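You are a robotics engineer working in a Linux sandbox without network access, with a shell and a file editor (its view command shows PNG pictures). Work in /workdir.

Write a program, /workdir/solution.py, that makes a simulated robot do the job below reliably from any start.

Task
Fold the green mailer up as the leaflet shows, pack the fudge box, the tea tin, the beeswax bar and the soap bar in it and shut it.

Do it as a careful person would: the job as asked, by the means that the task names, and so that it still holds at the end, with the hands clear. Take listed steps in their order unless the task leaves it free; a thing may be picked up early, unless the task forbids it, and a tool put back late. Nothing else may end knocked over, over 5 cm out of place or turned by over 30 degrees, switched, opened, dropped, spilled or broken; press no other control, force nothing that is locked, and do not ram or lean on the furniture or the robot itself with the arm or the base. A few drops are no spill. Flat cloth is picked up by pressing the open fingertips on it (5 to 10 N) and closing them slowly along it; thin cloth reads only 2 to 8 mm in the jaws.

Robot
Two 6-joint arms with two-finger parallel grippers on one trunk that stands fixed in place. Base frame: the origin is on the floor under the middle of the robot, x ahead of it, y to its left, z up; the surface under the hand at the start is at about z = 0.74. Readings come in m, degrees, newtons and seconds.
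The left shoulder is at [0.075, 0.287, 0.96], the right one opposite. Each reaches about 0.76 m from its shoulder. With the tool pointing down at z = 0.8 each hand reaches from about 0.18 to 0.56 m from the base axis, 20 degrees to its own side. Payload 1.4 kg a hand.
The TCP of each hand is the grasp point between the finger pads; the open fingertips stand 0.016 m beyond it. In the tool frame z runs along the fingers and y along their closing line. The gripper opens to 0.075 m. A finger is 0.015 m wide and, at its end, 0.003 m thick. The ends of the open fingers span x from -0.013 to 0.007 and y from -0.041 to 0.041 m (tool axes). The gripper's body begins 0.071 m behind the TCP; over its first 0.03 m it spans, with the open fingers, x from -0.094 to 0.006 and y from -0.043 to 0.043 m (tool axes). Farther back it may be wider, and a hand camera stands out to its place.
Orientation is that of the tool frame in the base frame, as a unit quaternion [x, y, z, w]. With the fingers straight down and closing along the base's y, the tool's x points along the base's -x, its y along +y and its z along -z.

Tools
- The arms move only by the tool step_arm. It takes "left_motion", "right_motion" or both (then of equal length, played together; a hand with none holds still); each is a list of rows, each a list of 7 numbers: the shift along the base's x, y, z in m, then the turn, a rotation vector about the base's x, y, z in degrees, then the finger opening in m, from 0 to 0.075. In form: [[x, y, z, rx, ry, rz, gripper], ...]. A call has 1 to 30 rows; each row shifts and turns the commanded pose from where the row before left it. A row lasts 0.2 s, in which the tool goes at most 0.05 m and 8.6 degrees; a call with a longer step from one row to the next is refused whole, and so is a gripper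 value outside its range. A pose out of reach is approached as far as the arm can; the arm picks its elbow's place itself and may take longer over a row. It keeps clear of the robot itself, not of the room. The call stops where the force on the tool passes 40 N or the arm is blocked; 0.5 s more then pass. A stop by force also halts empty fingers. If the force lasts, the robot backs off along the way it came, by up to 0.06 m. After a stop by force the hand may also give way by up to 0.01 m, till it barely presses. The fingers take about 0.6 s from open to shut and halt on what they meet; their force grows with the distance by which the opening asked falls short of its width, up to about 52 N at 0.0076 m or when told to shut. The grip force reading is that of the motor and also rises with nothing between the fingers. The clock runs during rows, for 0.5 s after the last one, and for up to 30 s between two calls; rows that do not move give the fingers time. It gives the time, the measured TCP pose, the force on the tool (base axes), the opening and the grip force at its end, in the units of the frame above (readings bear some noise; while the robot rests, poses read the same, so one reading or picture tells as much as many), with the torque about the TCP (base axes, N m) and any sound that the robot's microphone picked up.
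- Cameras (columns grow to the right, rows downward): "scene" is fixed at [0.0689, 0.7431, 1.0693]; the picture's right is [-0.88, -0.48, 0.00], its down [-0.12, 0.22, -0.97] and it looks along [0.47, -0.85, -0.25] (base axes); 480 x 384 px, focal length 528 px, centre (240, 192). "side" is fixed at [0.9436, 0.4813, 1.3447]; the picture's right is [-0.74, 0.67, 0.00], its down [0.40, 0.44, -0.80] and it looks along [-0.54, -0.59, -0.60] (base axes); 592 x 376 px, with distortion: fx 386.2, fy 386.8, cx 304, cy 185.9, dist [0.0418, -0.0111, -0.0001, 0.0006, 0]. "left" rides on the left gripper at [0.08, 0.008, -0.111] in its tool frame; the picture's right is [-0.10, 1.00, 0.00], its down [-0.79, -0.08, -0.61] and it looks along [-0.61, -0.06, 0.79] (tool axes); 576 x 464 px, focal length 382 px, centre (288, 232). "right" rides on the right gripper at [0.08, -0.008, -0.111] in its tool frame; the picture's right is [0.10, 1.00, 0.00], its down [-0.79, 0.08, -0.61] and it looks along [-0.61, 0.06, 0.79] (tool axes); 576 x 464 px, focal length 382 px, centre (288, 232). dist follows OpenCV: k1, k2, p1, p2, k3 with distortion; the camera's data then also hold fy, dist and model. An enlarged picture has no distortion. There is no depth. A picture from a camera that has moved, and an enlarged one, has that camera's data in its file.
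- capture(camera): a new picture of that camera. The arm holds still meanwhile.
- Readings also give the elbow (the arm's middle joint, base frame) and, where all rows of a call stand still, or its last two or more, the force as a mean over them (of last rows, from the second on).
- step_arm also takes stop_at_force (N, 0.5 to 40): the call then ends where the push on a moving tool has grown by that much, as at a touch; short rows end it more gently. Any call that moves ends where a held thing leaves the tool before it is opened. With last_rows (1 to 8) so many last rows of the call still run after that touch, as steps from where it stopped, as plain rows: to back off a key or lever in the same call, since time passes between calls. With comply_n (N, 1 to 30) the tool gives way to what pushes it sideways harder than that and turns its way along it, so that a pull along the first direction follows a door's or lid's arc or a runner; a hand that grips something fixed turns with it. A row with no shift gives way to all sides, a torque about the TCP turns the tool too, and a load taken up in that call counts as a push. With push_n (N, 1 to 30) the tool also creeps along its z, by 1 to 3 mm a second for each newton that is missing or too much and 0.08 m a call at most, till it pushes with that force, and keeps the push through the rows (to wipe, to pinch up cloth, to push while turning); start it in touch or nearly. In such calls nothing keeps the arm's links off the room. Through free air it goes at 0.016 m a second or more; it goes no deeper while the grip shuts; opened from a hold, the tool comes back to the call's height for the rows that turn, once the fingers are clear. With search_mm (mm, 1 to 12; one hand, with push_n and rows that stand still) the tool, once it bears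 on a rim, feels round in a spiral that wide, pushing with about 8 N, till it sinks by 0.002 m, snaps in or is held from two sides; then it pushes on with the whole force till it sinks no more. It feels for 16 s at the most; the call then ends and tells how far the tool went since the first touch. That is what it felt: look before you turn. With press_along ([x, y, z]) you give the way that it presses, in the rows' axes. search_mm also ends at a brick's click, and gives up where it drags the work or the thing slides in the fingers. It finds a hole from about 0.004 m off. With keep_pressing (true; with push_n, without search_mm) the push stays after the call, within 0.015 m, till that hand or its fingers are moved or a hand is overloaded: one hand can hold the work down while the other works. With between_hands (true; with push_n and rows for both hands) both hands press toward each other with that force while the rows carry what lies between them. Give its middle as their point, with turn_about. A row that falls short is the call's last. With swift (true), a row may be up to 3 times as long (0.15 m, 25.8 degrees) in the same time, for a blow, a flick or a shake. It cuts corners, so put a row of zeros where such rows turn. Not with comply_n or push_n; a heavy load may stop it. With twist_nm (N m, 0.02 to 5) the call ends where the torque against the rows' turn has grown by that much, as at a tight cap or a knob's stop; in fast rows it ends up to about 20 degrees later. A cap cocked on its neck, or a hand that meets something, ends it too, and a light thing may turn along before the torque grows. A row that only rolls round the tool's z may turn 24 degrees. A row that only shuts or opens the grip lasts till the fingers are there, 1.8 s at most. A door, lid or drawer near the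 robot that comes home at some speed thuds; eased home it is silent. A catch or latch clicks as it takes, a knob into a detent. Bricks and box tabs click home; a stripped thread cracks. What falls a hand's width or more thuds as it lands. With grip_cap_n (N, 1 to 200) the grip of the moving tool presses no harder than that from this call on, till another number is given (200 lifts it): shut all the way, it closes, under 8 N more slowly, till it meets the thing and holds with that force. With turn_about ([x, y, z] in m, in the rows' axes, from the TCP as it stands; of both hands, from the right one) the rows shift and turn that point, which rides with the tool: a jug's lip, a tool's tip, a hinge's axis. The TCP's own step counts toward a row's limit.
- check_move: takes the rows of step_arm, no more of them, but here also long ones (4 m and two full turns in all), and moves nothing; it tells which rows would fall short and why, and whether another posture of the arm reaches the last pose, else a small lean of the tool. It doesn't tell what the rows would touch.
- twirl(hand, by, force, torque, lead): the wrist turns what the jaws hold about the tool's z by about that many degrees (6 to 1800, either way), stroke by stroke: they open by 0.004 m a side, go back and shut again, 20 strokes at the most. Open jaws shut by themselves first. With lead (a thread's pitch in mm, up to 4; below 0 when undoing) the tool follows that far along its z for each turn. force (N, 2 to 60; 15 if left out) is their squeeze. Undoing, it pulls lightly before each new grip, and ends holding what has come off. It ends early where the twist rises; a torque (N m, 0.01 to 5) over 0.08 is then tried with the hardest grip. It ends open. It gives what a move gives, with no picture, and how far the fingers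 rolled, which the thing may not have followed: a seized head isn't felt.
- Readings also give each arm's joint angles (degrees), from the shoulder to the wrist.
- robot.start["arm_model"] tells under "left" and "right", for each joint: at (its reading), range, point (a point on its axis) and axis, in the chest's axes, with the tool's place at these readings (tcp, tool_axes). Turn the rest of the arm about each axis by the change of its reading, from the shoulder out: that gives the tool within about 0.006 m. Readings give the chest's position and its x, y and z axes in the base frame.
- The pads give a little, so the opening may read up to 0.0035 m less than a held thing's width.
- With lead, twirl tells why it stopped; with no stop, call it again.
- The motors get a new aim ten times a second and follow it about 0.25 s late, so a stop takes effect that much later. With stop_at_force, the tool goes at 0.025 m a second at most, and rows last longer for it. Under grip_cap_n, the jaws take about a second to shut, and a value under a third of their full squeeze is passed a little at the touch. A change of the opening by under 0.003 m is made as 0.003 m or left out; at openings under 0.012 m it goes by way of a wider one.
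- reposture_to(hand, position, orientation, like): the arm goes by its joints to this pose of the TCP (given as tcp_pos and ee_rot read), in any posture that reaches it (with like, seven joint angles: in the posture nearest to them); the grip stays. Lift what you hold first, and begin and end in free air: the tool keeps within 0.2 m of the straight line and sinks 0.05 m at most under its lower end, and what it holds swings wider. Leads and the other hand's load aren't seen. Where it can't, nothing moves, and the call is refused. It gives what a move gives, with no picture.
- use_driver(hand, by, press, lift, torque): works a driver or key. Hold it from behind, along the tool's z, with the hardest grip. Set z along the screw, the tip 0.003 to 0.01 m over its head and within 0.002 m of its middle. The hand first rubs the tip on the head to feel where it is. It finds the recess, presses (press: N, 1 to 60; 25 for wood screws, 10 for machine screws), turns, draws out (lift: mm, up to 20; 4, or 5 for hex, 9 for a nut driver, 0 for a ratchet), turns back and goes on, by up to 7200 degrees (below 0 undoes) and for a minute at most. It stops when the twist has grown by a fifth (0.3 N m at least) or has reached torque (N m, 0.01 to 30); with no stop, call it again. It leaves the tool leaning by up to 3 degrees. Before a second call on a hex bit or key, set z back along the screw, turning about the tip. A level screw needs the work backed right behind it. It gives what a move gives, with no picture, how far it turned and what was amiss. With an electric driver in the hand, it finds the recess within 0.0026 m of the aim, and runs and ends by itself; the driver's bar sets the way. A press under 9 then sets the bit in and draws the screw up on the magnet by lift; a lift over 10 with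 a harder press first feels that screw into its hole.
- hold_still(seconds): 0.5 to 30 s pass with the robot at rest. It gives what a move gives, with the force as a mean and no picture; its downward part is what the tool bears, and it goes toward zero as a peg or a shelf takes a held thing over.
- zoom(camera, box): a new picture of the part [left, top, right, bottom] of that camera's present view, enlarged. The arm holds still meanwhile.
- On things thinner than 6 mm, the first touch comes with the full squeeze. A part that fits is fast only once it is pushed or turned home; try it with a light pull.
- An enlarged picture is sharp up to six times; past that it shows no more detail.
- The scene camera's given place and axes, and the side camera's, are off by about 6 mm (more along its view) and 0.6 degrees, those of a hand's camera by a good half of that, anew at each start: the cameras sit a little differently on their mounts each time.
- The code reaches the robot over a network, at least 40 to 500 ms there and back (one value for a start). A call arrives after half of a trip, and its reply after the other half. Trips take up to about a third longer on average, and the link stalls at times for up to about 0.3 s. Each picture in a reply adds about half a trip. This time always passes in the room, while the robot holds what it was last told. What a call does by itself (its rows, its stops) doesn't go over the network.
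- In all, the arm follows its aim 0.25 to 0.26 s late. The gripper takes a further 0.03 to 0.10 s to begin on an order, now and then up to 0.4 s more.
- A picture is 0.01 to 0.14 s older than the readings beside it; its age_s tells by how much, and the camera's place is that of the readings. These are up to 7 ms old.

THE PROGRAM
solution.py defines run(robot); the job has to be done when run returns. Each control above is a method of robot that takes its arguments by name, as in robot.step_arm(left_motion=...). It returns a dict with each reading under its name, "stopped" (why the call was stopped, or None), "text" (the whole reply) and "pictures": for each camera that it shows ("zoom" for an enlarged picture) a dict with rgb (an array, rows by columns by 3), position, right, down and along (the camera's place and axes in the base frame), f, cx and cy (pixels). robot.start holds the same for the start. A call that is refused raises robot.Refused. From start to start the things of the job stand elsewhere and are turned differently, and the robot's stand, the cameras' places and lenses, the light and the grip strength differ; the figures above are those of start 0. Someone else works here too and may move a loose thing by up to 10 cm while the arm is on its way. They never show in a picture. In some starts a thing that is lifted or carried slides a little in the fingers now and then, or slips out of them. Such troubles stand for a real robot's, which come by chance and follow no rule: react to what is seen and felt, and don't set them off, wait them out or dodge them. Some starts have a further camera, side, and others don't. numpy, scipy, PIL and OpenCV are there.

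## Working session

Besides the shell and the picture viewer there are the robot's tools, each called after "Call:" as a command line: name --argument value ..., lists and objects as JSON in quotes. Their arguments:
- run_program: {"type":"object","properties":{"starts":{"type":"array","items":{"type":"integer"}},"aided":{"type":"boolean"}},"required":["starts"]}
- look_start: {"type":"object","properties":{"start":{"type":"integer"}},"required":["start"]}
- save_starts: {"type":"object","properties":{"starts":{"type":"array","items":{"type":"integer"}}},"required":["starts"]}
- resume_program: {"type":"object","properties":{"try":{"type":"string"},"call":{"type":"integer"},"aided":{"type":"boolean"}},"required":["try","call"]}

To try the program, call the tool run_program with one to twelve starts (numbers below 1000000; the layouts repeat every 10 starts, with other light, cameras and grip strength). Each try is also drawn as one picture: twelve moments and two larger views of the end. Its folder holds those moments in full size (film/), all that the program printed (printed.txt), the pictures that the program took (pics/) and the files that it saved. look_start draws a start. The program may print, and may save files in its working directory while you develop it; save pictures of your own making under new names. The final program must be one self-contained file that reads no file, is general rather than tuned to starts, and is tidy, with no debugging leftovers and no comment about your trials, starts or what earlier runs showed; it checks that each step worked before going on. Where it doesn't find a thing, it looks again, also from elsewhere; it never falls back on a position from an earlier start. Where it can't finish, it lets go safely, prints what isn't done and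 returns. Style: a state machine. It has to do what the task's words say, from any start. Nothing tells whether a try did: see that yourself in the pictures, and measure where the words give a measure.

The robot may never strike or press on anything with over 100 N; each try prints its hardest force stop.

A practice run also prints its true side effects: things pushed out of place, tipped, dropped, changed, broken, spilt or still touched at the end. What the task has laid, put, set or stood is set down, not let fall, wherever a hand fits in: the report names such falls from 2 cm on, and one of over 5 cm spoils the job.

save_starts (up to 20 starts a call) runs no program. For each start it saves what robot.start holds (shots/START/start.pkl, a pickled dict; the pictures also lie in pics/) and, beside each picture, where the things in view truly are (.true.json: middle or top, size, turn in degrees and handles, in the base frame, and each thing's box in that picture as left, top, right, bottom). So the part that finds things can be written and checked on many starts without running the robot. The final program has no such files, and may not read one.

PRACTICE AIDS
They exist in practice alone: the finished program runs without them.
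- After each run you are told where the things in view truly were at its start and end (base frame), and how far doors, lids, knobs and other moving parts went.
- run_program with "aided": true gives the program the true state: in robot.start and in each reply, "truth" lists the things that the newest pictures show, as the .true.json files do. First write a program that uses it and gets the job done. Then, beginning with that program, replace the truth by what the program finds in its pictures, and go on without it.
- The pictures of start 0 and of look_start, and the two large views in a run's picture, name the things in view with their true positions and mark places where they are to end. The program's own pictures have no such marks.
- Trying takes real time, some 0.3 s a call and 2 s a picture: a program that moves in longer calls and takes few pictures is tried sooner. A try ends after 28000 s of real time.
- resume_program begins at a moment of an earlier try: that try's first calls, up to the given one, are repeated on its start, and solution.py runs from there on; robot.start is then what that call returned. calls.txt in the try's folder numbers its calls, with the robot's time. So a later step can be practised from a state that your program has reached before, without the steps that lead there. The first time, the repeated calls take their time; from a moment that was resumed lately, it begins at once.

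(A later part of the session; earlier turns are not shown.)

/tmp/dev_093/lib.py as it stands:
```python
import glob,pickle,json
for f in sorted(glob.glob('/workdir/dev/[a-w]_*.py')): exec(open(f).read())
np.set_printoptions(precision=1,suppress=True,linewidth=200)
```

View /tmp/m.png

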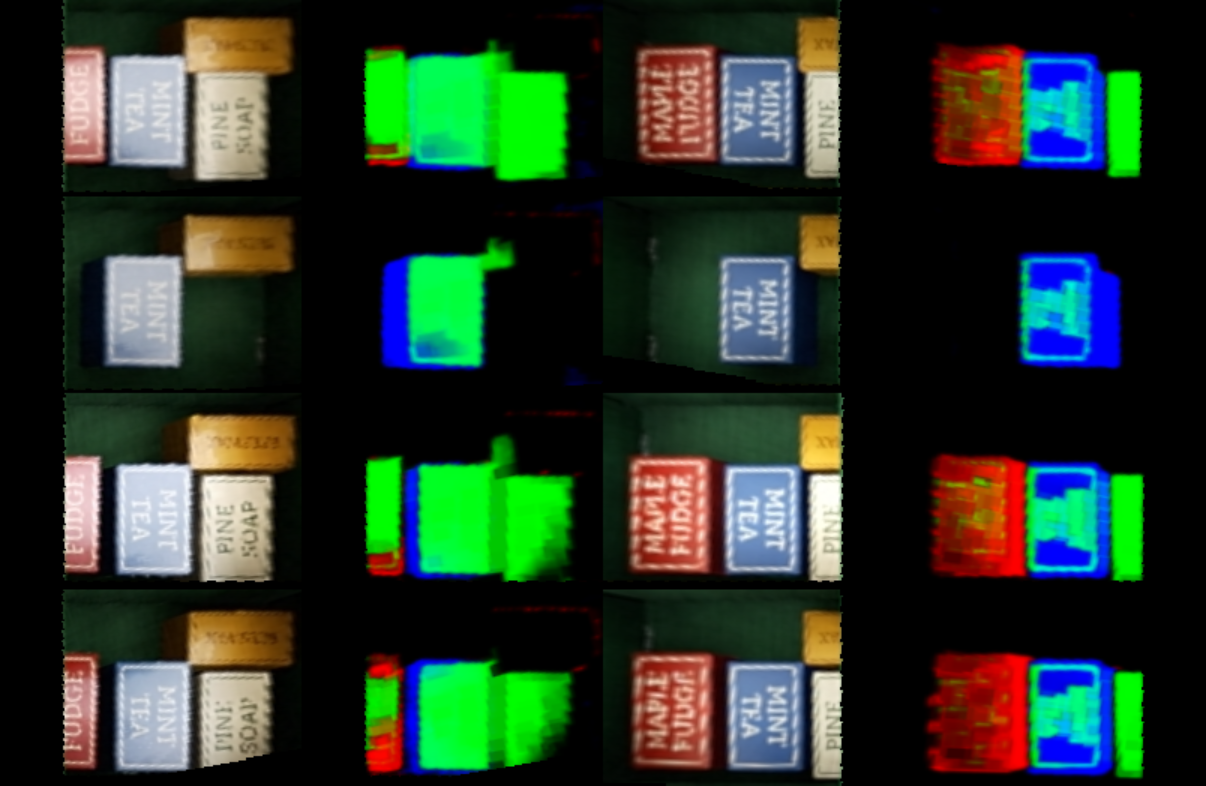

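```bash
cd /workdir; wc -l dev/*.py; cat dev/i_goods.py dev/k_pack.py
```

```text
   101 dev/a_math.py
   194 dev/b_arm.py
   163 dev/c_mailer.py
   233 dev/d_vision.py
   209 dev/e_rig.py
   118 dev/f_calib.py
    96 dev/g_place.py
   431 dev/h_fold.py
   109 dev/i_goods.py
   132 dev/j_lid.py
   256 dev/k_pack.py
   237 dev/l_job.py
     3 dev/lib.py
   136 dev/z_dev.py
    84 dev/zz_check.py
    32 dev/zz_dry.py
    12 dev/zz_off.py
    52 dev/zz_reach.py
     4 dev/zzz_wrap.py
  2602 total


# ---------------------------------------------------------------- the goods

SIDES = np.array([X, Y, -X, -Y])


class Good:
    """A flat thing to be packed. Its frame lies under its middle, with x along its length.

    `tint` picks out its colour from the logarithms of red, green and blue; `solid` tells that its sides share it.
    `slot` is its x, y, heading and bank in the mailer's frame, and `lean` the slant of the grip that gets it there.
    From there it is slid toward the lid by `slide`, with what lies behind it, which leaves the tuck flap room.
    """

    def __init__(self, name, size, tint, solid, slot, lean, slide=0):
        self.name, self.size, self.tint, self.solid = name, vec(*size) * MM, tint, solid
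        self.slot, self.lean, self.slide = slot, lean, slide * MM
        self.frame, self.packed, self.nudges = None, False, 0

    def hold(self, lean, bank=0):
        """Where the fingertips are when they hold it, in its own frame."""
        return Frame((0, 0, self.size[2] - GRIP_DEPTH), aim(0, lean, bank))

    def corners(self, frame):
        return frame @ ((CUBE + Z) * self.size / 2)

    def shade(self, view, least=0):
        """Where a view shows its colour."""
        shade = np.float32(np.clip(self.tint(*view.tones.transpose(2, 0, 1)), least, 1))
        return cv2.morphologyEx(cv2.GaussianBlur(shade, (0, 0), 0.7), cv2.MORPH_CLOSE, np.ones((5, 5)))

    def contrasts(self, view, shade, origins, axes, width):
        """For each placement, how well points along the four edges stand out, and which of them are in sight."""
        half, count = self.size / 2, len(origins)
        rim = (SIDES[:, None] + np.linspace(-0.85, 0.85, 10)[:, None] * np.roll(SIDES, 1, 0)[:, None]) * half
        probes = rim[:, :, None] + SIDES[:, None, None] * vec(-1, -0.4, 0.4, 1)[:, None] * width
        facing = np.einsum("nji,nj->ni", axes, view.frame.origin - origins) @ SIDES.T > np.abs(SIDES) @ half
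        local = probes + np.where(facing & self.solid, 0, self.size[2])[..., None, None, None] * Z
        values, seen = view.sample(shade, local.reshape(count, -1, 3) @ axes.transpose(0, 2, 1) + origins[:, None])
        seen = seen.reshape(count, 4, -1, 4).all(-1)
        return values.reshape(count, 4, -1, 4) @ vec(0.5, 0.5, -0.5, -0.5) * seen, seen

    def locate(self, view, frame, reach, spin):
        """The best place on the table within `reach` (m) and `spin` (degrees) of a guess, and how clearly it shows."""
        shade, steps = self.shade(view, view.glare * self.solid), vec(5 * MM, 5 * MM, np.radians(10))
        counts = np.ceil(vec(reach, reach, np.radians(spin)) / steps)
        for width in (12 * MM, 4 * MM, 2 * MM, 2 * MM):
            nudges = np.stack(np.meshgrid(*[np.arange(-n, n + 1) for n in counts]), -1).reshape(-1, 3) * steps
            origins, axes = frame @ (nudges * (X + Y)), frame.axes @ Rotation.from_rotvec(nudges * Z).as_matrix()
            best = np.argmax(self.contrasts(view, shade, origins, axes, width)[0].sum((1, 2)))
            frame, steps, counts = Frame(origins[best], axes[best]), steps / 2.5, (3, 3, 3)
        (contrast,), (seen,) = self.contrasts(view, shade, frame.origin[None], frame.axes[None], 6 * MM)
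        edges = sorted(np.median(c[s]) for c, s in zip(contrast, seen) if s.sum() > 2)
        return frame, min(edges[-3 if self.solid else 0], 1.5 * self.presence(view, frame)) if len(edges) > 2 else 0

    def presence(self, view, frame):
        """How much of its colour a view shows at a place."""
        spread = np.linspace(-0.45, 0.45, 9)
        points = np.stack(np.meshgrid(spread, spread, (0.3 if self.solid else 1, 1)), -1).reshape(18, 9, 3) * self.size
        values, seen = view.sample(self.shade(view), frame @ points)
        return values[seen].mean() if seen.mean() > 0.5 else 0

    def spots(self, view):
        """The few places on the table where a view shows most of this good's colour."""
        grid = table_grid(0.005) + (self.size[2] - CARD) * Z
        shade, seen = view.sample(self.shade(view), grid)
        seen = np.float32(seen & (np.linalg.norm(grid - view.frame.origin, axis=-1) < 0.7))
        inner, outer = (cv2.GaussianBlur(shade * seen, (0, 0), size) / (cv2.GaussianBlur(seen, (0, 0), size) + 0.05) for size in (3, 9))
        blobs = (inner - outer) * seen
        peaks = (blobs == cv2.dilate(blobs, np.ones((9, 9)))) & (blobs > 0.1)
        return [vec(*point[:2], TABLE) for point in grid[peaks][np.argsort(-blobs[peaks])[:4]]]

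    def sight(self, views, goods):
        """Where it lies on the table, apart from the other goods, by the view that shows it best; None if none does."""
        best, taken = (0, None), [good.frame.origin for good in goods if good is not self and good.frame]
        for view in views:
            for spot in self.spots(view):
                frame, clarity = self.locate(view, Frame(spot), 0.015, 90)
                if clarity > CLEARLY and all(np.linalg.norm(frame.origin - place) > 0.03 for place in taken):
                    best = max(best, (clarity / np.linalg.norm(spot - view.frame.origin) ** 2, frame), key=lambda pair: pair[0])
        return best[1]


CLEARLY = 0.2


def yellow(red, green, blue):
    return 2.2 * (np.minimum(red, green) - blue - 0.08)


def azure(red, green, blue):
    return 2.2 * (np.minimum(blue - red, 3 * (blue - green)) - 0.5)


def white(red, green, blue):
    return np.minimum(2.2 * (blue + np.minimum(red + 0.1, 0) - 0.06), 5 * np.minimum(blue - red, 0.85 - blue + red))


def crimson(red, green, blue):
    return 2.5 * (np.minimum(red - green, 0.35 + 2 * (blue - green)) - 0.15)


def list_goods():
    """In the order of packing."""
    return [Good("beeswax bar", (70, 36, 17), yellow, True, (3, 40, 90, -22), 20),
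            Good("tea tin", (74, 50, 18), azure, True, (2, -21, 0, 0), 27, slide=12),
            Good("soap bar", (72, 46, 18), white, False, (61, -6, 0, -8), 23),
            Good("fudge box", (78, 52, 18), crimson, True, (-60, -7, 0, 10), 27)]


# ---------------------------------------------------------------- handling the goods

GOODS_GRIP = 10
GRIP_DEPTH = 0.009
# Where the left hand looks over the table from: x, y, heading and lean.
SCAN = [(0.31, 0.2, 0, 10), (0.42, 0.33, 0, 14), (0.33, 0.42, 65, 0), (0.31, 0.36, 0, -12), (0.33, 0.27, -70, 6)]


def touching(frame):
    """The frame of slanted shut fingertips whose lowest corner is level with `frame`."""
    return frame.shifted(np.abs(frame.axes[2, :2]) @ (0.006, 0.003) * Z)


class Packer:
    """The hands' work on the goods."""

    def __init__(self, rig):
        self.rig, self.goods, self.scans = rig, list_goods(), 0
        self.bare = self.holding = None
        self.hand = 1

    def scan(self, goods):
        """Look over the whole table, each time from a little elsewhere, for goods and for bare places."""
        rig, arms, views = self.rig, self.rig.arms.values(), []
        shift, self.scans = (0, 1, -1)[self.scans % 3], self.scans + 1
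        for x, y, heading, lean in SCAN:
            rig.travel({arm: Stop(Frame((x, arm.side * (y + 0.02 * shift), HIGH), aim(arm.side * (heading + 15 * shift), lean)), SHUT)
                        for arm in arms}, rest=3)
            views += [rig.look(arm) for arm in arms]
        self.bare = bare_table(views)
        for good in sorted(goods, key=lambda good: not good.solid):
            good.frame = good.sight(views, self.goods)
        for good in self.goods:
            if good.frame and not good.packed:
                self.bare |= self.distances(good.frame) < np.linalg.norm(good.size) / 2 + 0.012

    @staticmethod
    def distances(frame):
        return np.linalg.norm((table_grid(CELL) - frame.origin)[..., :2], axis=-1)

    def room(self, good):
        """For each cell of the table's grid, how far it is from anything but the table and this good."""
        free = self.bare.copy()
        for other in self.goods:
            if other is not good and other.frame:
                free &= self.distances(other.frame) > 0.045
        return cv2.distanceTransform(np.uint8(free), cv2.DIST_L2, 5) * CELL

    def arm_for(self, good):
        return self.rig.left if good.frame.origin[1] > 0 else self.rig.right

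    def grips(self, good, leans, banks=(0,)):
        """The grips that the arm can take, the best first: the good's frame (of its two ways round), lean and bank."""
        arm, options = self.arm_for(good), []
        for frame, lean, bank in product((good.frame, good.frame @ Frame(axes=turn(Z, 180))), leans, banks):
            tip = frame @ good.hold(lean, bank)
            comfort = min(arm.comfort(tip), arm.comfort(tip.shifted(0.05 * Z)), 8)
            if comfort > 3:
                options.append((0.03 * abs(lean - 15) + 0.3 * abs(bank) - comfort, (frame, lean, bank)))
        return [grip for _, grip in sorted(options, key=lambda option: option[0])]

    def can_pack(self, good):
        return bool(self.grips(good, [good.lean]))

    def is_parked(self, good):
        """Whether it lies clear of the folding, and so that it can be taken for packing."""
        return abs(good.frame.origin[1]) > 0.375 and self.can_pack(good)

    def parking_place(self, good, lean):
        """A free place at the side where a good that is held at `lean` can be put; None if there is none."""
        arm, grid, room = self.arm_for(good), table_grid(CELL)[::3, ::3], self.room(good)[::3, ::3]
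        ahead, aside = grid[..., 0], grid[..., 1] * arm.side
        merit = np.minimum(room, 0.075) - 0.15 * np.hypot(ahead - 0.36, 2 * (aside - 0.44))
        usable = (room > 0.045) & (aside > 0.385) & (aside < 0.53) & (ahead > 0.335) & (ahead < 0.6)
        for point, heading in product(grid[usable][np.argsort(-merit[usable])], (0, 20, -20)):
            frame = Frame(vec(*point[:2], TABLE), turn(Z, azimuth(point - arm.points[0]) + arm.side * heading))
            if arm.comfort(frame @ good.hold(lean)) > 5 and arm.comfort(frame @ good.hold(good.lean)) > 8:
                return frame
        return None

    def look_again(self, arm, good):
        """Find a good in the picture of a hand that is over it; tells whether it lies about where it was."""
        view, before = self.rig.look(arm), good.frame
        frame, clarity = good.locate(view, before, 0.02, 30)
        good.frame = frame if clarity > CLEARLY else good.sight([view], self.goods)
        if good.frame is None:
            raise Trouble(f"the {good.name} is not where it was")
        step = good.frame.minus(before)
        return np.linalg.norm(step[:3]) < 0.015 and abs(step[5]) < 0.25

    def hover(self, arm, good, spot):
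        """Bring a hand near a spot on a good and look; it rises again if the good is no longer there."""
        near = withdrawn(spot, 0.05)
        self.rig.travel({arm: raised(near, 0.04)})
        self.rig.move({arm: near}, 0.15, rest=3)
        if self.look_again(arm, good):
            return True
        self.rig.move({arm: raised(near, 0.04)}, rest=0)
        return False

    def pick(self, good, grip):
        """Take a good off the table; tells whether that could be done from where it lies now."""
        rig, arm, opening = self.rig, self.arm_for(good), min(good.size[1] + 0.022, OPEN)
        good.frame, lean, bank = grip
        spot = Stop(good.frame @ good.hold(lean, bank), OPEN)
        if not self.hover(arm, good, spot):
            return False
        spot = Stop(good.frame @ good.hold(lean, bank), opening)
        rig.move({arm: withdrawn(spot, 0.022)}, 0.1, rest=2)
        rig.settle(arm, within=0.0015)
        rig.move({arm: spot}, 0.06, rest=2)
        if arm.tip.origin[2] > spot.frame.origin[2] + 0.005:
            raise Trouble(f"a finger has landed on the {good.name}")
        rig.move({arm: Stop(spot.frame, SHUT)}, rest=6, grip_cap_n=GOODS_GRIP)
        self.holding = good, arm, good.hold(lean).shifted((good.frame.inverse() @ arm.tip.origin) * X)
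        self.check_grip()
        rig.move({arm: raised(Stop(spot.frame), 0.03)}, 0.08)
        self.check_grip()
        return True

    def check_grip(self):
        good, arm, _ = self.holding
        if abs(arm.gap - good.size[1]) > 0.006:
            raise Trouble(f"the {good.name} is not in the fingers")

    def put(self, frame, slide=0.0):
        good, arm, hold = self.holding
        rig, spot = self.rig, Stop(frame @ hold)
        rig.move({arm: raised(spot, 0.024)}, 0.12, rest=2)
        rig.settle(arm, within=0.0015)
        self.check_grip()
        rig.move({arm: [spot, Stop(spot.frame, None, -1.5 * Z)]}, 0.06, rest=2)
        if np.any(slide):
            frame, spot = frame.shifted(slide), Stop(spot.frame.shifted(slide))
            rig.move({arm: spot}, 0.04, rest=2)
        free = Stop(spot.frame, good.size[1] + 0.007)
        rig.move({arm: free}, rest=4)
        good.frame, self.holding = frame, None
        rig.move({arm: [withdrawn(free, 0.016), raised(withdrawn(free, 0.016), 0.07)]}, 0.12, rest=0, grip_cap_n=200)

    def give_up_hold(self):
        """Set down a good that is still in the fingers; one that has left them has to be looked for."""
        if self.holding:
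            good, arm, hold = self.holding
            place, good.frame = good.frame, None
            if abs(arm.gap - good.size[1]) < 0.006:
                self.rig.move({arm: raised(Stop(arm.goal), max(TABLE + 0.1 - arm.goal.origin[2], 0))})
                self.rig.travel({arm: raised(Stop(place @ hold), 0.09)})
                self.rig.resume(arm, 0)
                self.put(place)
            self.holding = None

    def park(self, good):
        """Move a good out of the way, or else to where that can be done."""
        for grip in self.grips(good, range(-10, 45, 9), (0, -8, 8))[:8]:
            place = self.parking_place(good, grip[1])
            if place:
                if self.pick(good, grip):
                    _, arm, hold = self.holding
                    self.rig.travel({arm: raised(Stop(place @ hold), 0.035)})
                    self.put(place)
                return
        self.draw_in(good)

    def drag(self, arm, on_top, start, end, force):
        """From just above a good: press the shut fingertips on it and slide it; `on_top` gives their frame for a point."""
        pull = force * (unit((end - start) * (X + Y)) / 3 - Z)
        way = [Stop(on_top(point), SHUT, pull) for point in np.linspace(start, end, 5)]
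        self.rig.move({arm: [Stop(on_top(start), SHUT, -force * Z)] + way}, 0.06)
        last = Stop(on_top(end), SHUT)
        self.rig.move({arm: [last, raised(last, 0.01)]}, 0.1, rest=0)
        return last

    def draw_in(self, good):
        """Slide a good that cannot be gripped where it lies toward the arm's easy reach."""
        rig, arm, room, grid = self.rig, self.arm_for(good), self.room(good), table_grid(CELL)

        def on_top(point, heading):
            return touching(arm.outreach(Frame(vec(*point[:2], TABLE + good.size[2]), aim(heading))))

        heading = min(azimuth(good.frame.origin - arm.points[0]) + vec(0, 50, -50, 95, -95),
                      key=lambda heading: on_top(good.frame.origin, heading).axes[2, 2])
        if self.hover(arm, good, Stop(on_top(good.frame.origin, heading), SHUT)):
            start, reach = good.frame.origin, np.linalg.norm((grid - arm.points[0])[..., :2], axis=-1)
            merit = (np.minimum(room, 0.06) - 0.25 * self.distances(good.frame) - np.maximum(reach - 0.46, 0)
                     - np.maximum(0.36 - grid[..., 0], 0) - (self.distances(good.frame) < 0.03))
            end = vec(*grid.reshape(-1, 3)[np.argmax(merit), :2], TABLE)
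            rig.move({arm: Stop(on_top(start, heading).shifted(0.01 * Z))}, 0.1, rest=2)
            rig.settle(arm, within=0.003)
            last = self.drag(arm, partial(on_top, heading=heading), start, end, 6)
            rig.move({arm: withdrawn(last, 0.09)}, 0.1, rest=3)
            good.frame = good.frame.shifted(end - start)
            self.look_again(arm, good)

    def slot(self, mailer, good, banked=False):
        """Where a good is set down in the mailer; `banked` as it is held for that."""
        x, y, heading, bank = good.slot * vec(self.hand, 1, self.hand, self.hand * banked)
        lift = CARD + good.size[1] / 2 * np.sin(np.radians(abs(bank)))
        return mailer.rocked(0).frame @ Frame((x * MM, y * MM, lift), turn(Z, 90 + heading) @ turn(X, bank))

    def pack(self, good, mailer):
        """Carry a good over the side wall and lay it in its slot."""
        if not any(other.packed for other in self.goods):
            self.hand = -self.arm_for(good).side
        if self.pick(good, self.grips(good, [good.lean])[0]):
            rig, (_, arm, hold), slot = self.rig, self.holding, self.slot(mailer, good, banked=True)
            beside = Stop(Frame(mailer.frame @ vec(-arm.side * 0.2, -0.02, 0.04), slot.axes) @ hold)
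            rig.travel({arm: beside})
            self.check_grip()
            rig.move({arm: [raised(beside, 0.045), raised(Stop(slot @ hold), 0.08)]}, 0.12, rest=0)
            self.put(slot, good.slide * mailer.frame.axes[:, 1])
            good.packed = True

    def inspect(self, views, mailer):
        """Look into the open mailer for the goods that are not known to lie on the table."""
        for view in views:
            view.peer(mailer.frame @ (CUBE * (0.099, 0.063, 0) + WALL * Z))
        for good in self.goods:
            if good.packed or not good.frame:
                searches = [(self.slot(mailer, good), 0.025, 30), (mailer.frame.shifted(CARD * Z), 0.075, 90)]
                finds = (max((good.locate(view, *search) for view in views), key=lambda find: find[1]) for search in searches)
                good.frame = next((frame for frame, clarity in finds if clarity > CLEARLY), None)
                good.packed |= good.frame is not None

    def berth(self, mailer, good):
        return self.slot(mailer, good).origin + good.slide * mailer.frame.axes[:, 1]

    def is_askew(self, good, mailer):
        """Whether a packed good lies where the lid's flaps or the next goods have to go."""
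        x, y, _ = (mailer.frame.inverse() @ good.corners(good.frame)).T
        crowding = np.linalg.norm(good.frame.origin - self.berth(mailer, good)) > 0.013 and not all(other.packed for other in self.goods)
        return np.abs(x).max() > 0.093 or y.min() < -0.053 or crowding

    def nudge(self, good, mailer):
        """Slide a packed good to where it belongs; the fingertips feel for its top."""
        rig, start = self.rig, good.frame.origin + good.size[2] * Z
        arm = rig.left if (mailer.frame.inverse() @ start)[0] < 0 else rig.right
        way, good.nudges = (self.berth(mailer, good) - good.frame.origin) * (X + Y), good.nudges + 1

        def on_top(point):
            return touching(Frame(point, turn(Z, mailer.frame.yaw) @ aim(90, 27)))

        over = Stop(on_top(mailer.frame @ vec(-arm.side * 0.06, -0.01, 0.1)), SHUT)
        rig.travel({arm: over})
        rig.move({arm: [Stop(on_top(start + height * Z)) for height in (0.06, 0.03)]}, 0.12, rest=2)
        rig.settle(arm, within=0.002)
        for height in np.arange(0.018, -0.007, -0.006):
            rig.move({arm: Stop(on_top(start + height * Z))}, 0.04, rest=2)
            short = (arm.tip.origin - arm.goal.origin)[2]
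            if short > 0.004:
                break
        start = start + (height + short) * Z
        last = self.drag(arm, on_top, start, start + way + 0.003 * unit(way), 4)
        rig.move({arm: [raised(last, 0.06), over]}, 0.15, rest=0)
```

```bash
cd /workdir; cat dev/l_job.py; cat /tmp/a.py; cat dev/zz_off.py
```

```text
# ---------------------------------------------------------------- the job

EARS = [f"{hand} {wall} ear" for hand in ("right", "left") for wall in ("back", "front")]
WALLS, WINGS = ["front", "back"], ["left wing", "right wing"]
DOUBTS = {"start_front": WALLS, "raise_front": WALLS, "raise_back": WALLS, "fold_ears": EARS,
          "roll_sides": ["left outer", "right outer"], "pack": [], "start_tuck": ["tuck"], "finish_tuck": ["tuck"],
          "start_wings": WINGS, "finish_wings": WINGS, "shut_lid": ["lid"]}
PATIENCE = {"clear_table": 24, "place_blank": 16, "fold_ears": 8, "roll_sides": 8, "pack": 20}


class Job:
    """The state machine. A state looks whether its aim is met and names the next one; if not, it works and stays."""

    def __init__(self, robot):
        rig = self.rig = Rig(robot)
        self.survey, self.shover, self.packer, self.folder = Survey(rig), Shover(rig), Packer(rig), Closer(rig, None)
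        self.state, self.visits, self.shaken, self.locked = "wake", Counter(), False, set()

    @property
    def angles(self):
        return self.folder.mailer.angles

    def run(self):
        while self.state != "done" and self.visits[self.state] < PATIENCE.get(self.state, 5):
            self.visits[self.state] += 1
            self.step()
        if self.state != "done":
            with suppress(Trouble, self.rig.robot.Refused):
                self.let_go()
            print(f"Not done: gave up at '{self.state.replace('_', ' ')}'; that step and all later ones remain.")

    def step(self):
        try:
            if self.shaken:
                self.recover()
            self.state = getattr(self, self.state)()
        except (Trouble, self.rig.robot.Refused) as trouble:
            print(f"{self.state.replace('_', ' ')}: {trouble}")
            self.shaken = True

    def let_go(self):
        self.packer.give_up_hold()
        self.rig.back_off()
        self.wake()

    def recover(self):
        """After trouble: let go safely, stand back and look at the mailer anew."""
        self.let_go()
        if self.state in DOUBTS:
            self.folder.observe(DOUBTS[self.state], (*SIDE, "scene"), rocking=self.state in ("start_front", "raise_front"))
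        self.shaken = False

    def square_up(self, place):
        """Bring the mailer back before the robot if it has strayed; tells whether it had."""
        miss = self.folder.mailer.frame.minus(place)
        if abs(miss[0]) < 0.011 and abs(miss[1]) < 0.02 and abs(miss[5]) < 0.08:
            return False
        self.folder.square_up(place)
        self.folder.survey()
        return True

    def look_at_blank(self, shift=0):
        """Find the flat blank in the scene camera's and both hands' pictures."""
        rig, arms = self.rig, self.rig.arms.values()
        self.folder.stand_back()
        views = {"scene": rig.watch("scene")} | {arm.name: rig.look(arm) for arm in arms}
        for name, view in views.items():
            if not self.survey.count(name):
                view.spread = np.repeat([0.02, 0.06] if name in SIDE else [0.01, 0.012], 3)
        rough, _ = search_blank(views.values())
        self.folder.mailer, shares, _ = fit(list(views.values()), rough, (0.03, 0.03, 1e-6, 1e-6, 1e-6, 0.2), scales=(45,) + COARSE)
        if max(shares) < 0.4:
            raise Trouble("the flat mailer is not in sight")
        return views

    def wake(self):
        self.folder.stand_back()
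        for arm in self.rig.arms.values():
            self.rig.resume(arm, 0)
        return "calibrate"

    def calibrate(self):
        if min(map(self.survey.count, SIDE)) >= 4:
            return "find_goods"
        views = self.look_at_blank()
        self.survey.begin(self.folder.mailer)
        for name, view in views.items():
            self.survey.add(name, view)
        self.survey.solve()
        self.survey.tour(SURVEY_POSES[:5])
        self.folder.mailer = self.survey.solve()
        return "calibrate"

    def find_goods(self):
        missing = [good for good in self.packer.goods if not good.frame]
        if not missing:
            return "clear_table"
        self.packer.scan(missing)
        return "find_goods"

    def clear_table(self):
        packer = self.packer
        missing = [good for good in packer.goods if not good.frame]
        if missing:
            packer.scan(missing)
            return "clear_table"
        astray = [good for good in packer.goods if not packer.is_parked(good)]
        if not astray:
            return "place_blank"
        packer.park(min(astray, key=lambda good: good.frame.origin[0]))
        return "clear_table"

    def place_blank(self):
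        self.look_at_blank()
        frame = self.folder.mailer.frame
        miss = frame.minus(WORKPLACE.shifted(0.008 * X))
        if np.linalg.norm(miss[:2]) < 0.015 and abs(miss[5]) < 0.06:
            return "recalibrate"
        obstacles = [flat(good.frame.origin) for good in self.packer.goods]
        self.shover.shove(frame, self.shover.plan(frame, WORKPLACE.shifted(0.008 * X), obstacles))
        return "place_blank"

    def recalibrate(self):
        self.survey.begin(self.folder.mailer)
        self.survey.add("scene", self.rig.watch("scene", self.folder.mailer.corners()))
        self.survey.tour(SURVEY_POSES[4:])
        self.folder.mailer = self.survey.solve()
        return "start_front"

    def start_front(self):
        if self.angles["front"] > 50:
            return "raise_front"
        if np.linalg.norm(self.folder.mailer.rocked(0).frame.minus(WORKPLACE) * [1, 1, 0, 0, 0, 0.2]) > 0.045:
            return "place_blank"
        self.folder.start_front()
        self.folder.survey(("front", "back"), rocking=True)
        return "start_front"

    def raise_front(self):
        if self.angles["front"] > 80:
            return "raise_back"
        self.folder.raise_front()
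        self.folder.survey(("front", "back"), rocking=True)
        return "raise_front"

    def raise_back(self):
        if self.angles["back"] > 68:
            return "fold_ears"
        self.square_up(NEAR_PLACE)
        self.folder.raise_back()
        self.folder.survey(("back",))
        return "raise_back"

    def fold_ears(self):
        open_ears = [name for name in EARS if self.angles[name] < 68]
        if not open_ears:
            return "roll_sides"
        hand = open_ears[0].split()[0]
        self.square_up(WORKPLACE)
        self.folder.fold_ears(self.rig.arms[hand], [name.split()[1] for name in open_ears if hand in name])
        self.folder.survey([name for name in EARS if hand in name])
        return "fold_ears"

    def roll_sides(self):
        loose = [hand for hand in ("right", "left") if hand not in self.locked]
        if not loose:
            return "pack"
        self.square_up(WORKPLACE.shifted(0.006 * X))
        if self.folder.roll_side(self.rig.arms[loose[0]]):
            self.locked.add(loose[0])
        self.folder.survey()
        return "roll_sides"

    def pack(self):
        packer = self.packer
        self.square_up(LID_PLACE)
        packer.inspect(self.folder.survey(), self.folder.mailer)
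        mailer = self.folder.mailer
        askew = [good for good in packer.goods if good.packed and good.frame and good.nudges < 2 and packer.is_askew(good, mailer)]
        waiting = [good for good in packer.goods if not good.packed]
        if askew:
            packer.nudge(askew[0], mailer)
        elif not waiting:
            return "start_tuck"
        elif not waiting[0].frame:
            packer.scan(waiting[:1])
        elif packer.can_pack(waiting[0]):
            packer.pack(waiting[0], mailer)
        else:
            packer.park(waiting[0])
        return "pack"

    def start_tuck(self):
        if self.angles["tuck"] > 40:
            return "finish_tuck"
        self.square_up(LID_PLACE)
        self.folder.start_tuck()
        self.folder.survey(("tuck",), cameras=(*SIDE, "scene"))
        return "start_tuck"

    def finish_tuck(self):
        if self.angles["tuck"] > 80:
            return "start_wings"
        self.square_up(LID_PLACE)
        self.folder.finish_tuck(min(146 + 7 * self.visits["finish_tuck"], 170))
        self.folder.survey(("tuck",), cameras=(*SIDE, "scene"))
        return "finish_tuck"

    def start_wings(self):
        if min(self.angles[hand + " wing"] for hand in SIDE) > 35:
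            return "finish_wings"
        self.square_up(LID_PLACE)
        self.folder.start_wings()
        self.folder.survey(("left wing", "right wing"))
        return "start_wings"

    def finish_wings(self):
        if min(self.angles[hand + " wing"] for hand in SIDE) > 80:
            return "shut_lid"
        self.square_up(LID_PLACE)
        self.folder.finish_wings()
        self.folder.survey(("left wing", "right wing"))
        return "finish_wings"

    def shut_lid(self):
        if self.angles["lid"] > 86:
            return "done"
        self.square_up(LID_PLACE)
        self.folder.shut_lid()
        self.folder.survey(("lid",), cameras=(*SIDE, "scene"))
        return "shut_lid"


def run(robot):
    Job(robot).run()
exec(open('/workdir/dev/zz_off.py').read())
rows=[]
for p in ('093_start31/v_540','093_start31/v_498','091_start4/v_505','091_start4/v_542'):
    vs,m,a,k,A=load(p); vs=vs[:2]; m=_refit(vs,m)[0]
    u,v=np.meshgrid(np.arange(-100,101),np.arange(65,-66,-1)); grid=m.frame@(np.stack([u,v,0*u+21],-1)*MM)
    row=[]
    for view in vs:
        view.peer(m.frame @ (CUBE * (0.099, 0.063, 0) + WALL * Z)); c,seen=view.sample(view.rgb,grid); row.append(c*seen[...,None])
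        t,_=view.sample(view.tones-.35,grid)
        if p.endswith('540') or p.endswith('542'): print(p,[np.round(np.median(t[65-b-8:65-b+8,100+a-8:100+a+8].reshape(-1,3),0)*100).astype(int) for a,b in ((-55,-10),(0,-12),(56,-20),(66,38),(-50,52))])
        row.append(np.uint8(255*np.stack([view.sample(g.shade(view),grid)[0]*seen for g in np.array(list_goods())[[3,2,1]]],-1)))
    rows.append(np.hstack(row))
cv2.imwrite('/tmp/m.png',cv2.resize(np.vstack(rows)[...,::-1],None,fx=1.5,fy=1.5))
for f in sorted(glob.glob('/workdir/runs/09[03]*/scan_*.pkl'))[:6]:
    vs,TT=load(f[14:-4]); out=[]
    t=np.concatenate([cv2.GaussianBlur(v.tones,(0,0),1.5)[v.wood&(v.hidden==0)][::7] for v in vs]); t=t[t[:,1]>0]
    print(f[14:],[np.round(np.percentile(np.minimum(t[:,0],t[:,1])-t[:,2]+k*t[:,1],[50,90,99])*100) for k in (0,.5,1)])
import os; exec(open('/workdir/dev/lib.py').read()); os.chdir('/tmp'); exec(open('/workdir/dev/z_dev.py').read()); P=print=_print
def show_good(path):
    v,fr,reach,spin,free,name=load(path); g=[g for g in list_goods() if g.name==name][0]; f,c=g.locate(v,fr,reach,spin)
    im=v.rgb.copy(); im[v.hidden>0]=im[v.hidden>0]*.7+50
    for F,col in ((fr,(0,255,255)),(f,(255,0,255))): cv2.polylines(im,[np.int32(v.project(g.corners(F))[[1,3,7,5]]*16)],True,col,1,16,4)
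    return im[...,::-1]
def mosaic(vs,cell=.0025):
    g=np.ascontiguousarray(table_grid(cell)[::-1].transpose(1,0,2)[::-1]); acc=0; w=1e-6
    for v in vs:
        c,seen=v.sample(v.rgb.astype(np.float32),g); k=(seen/np.linalg.norm(g-v.frame.origin,axis=-1)**8)[...,None]; acc=acc+c*k; w=w+k
    mos=np.uint8(acc/w)[...,::-1].copy(); b=cv2.resize(np.uint8(_bare(vs))[::-1].T[::-1].copy(),mos.shape[1::-1],interpolation=0)
    cv2.drawContours(mos,cv2.findContours(b,cv2.RETR_LIST,1)[0],-1,(255,0,255),1); return mos
```

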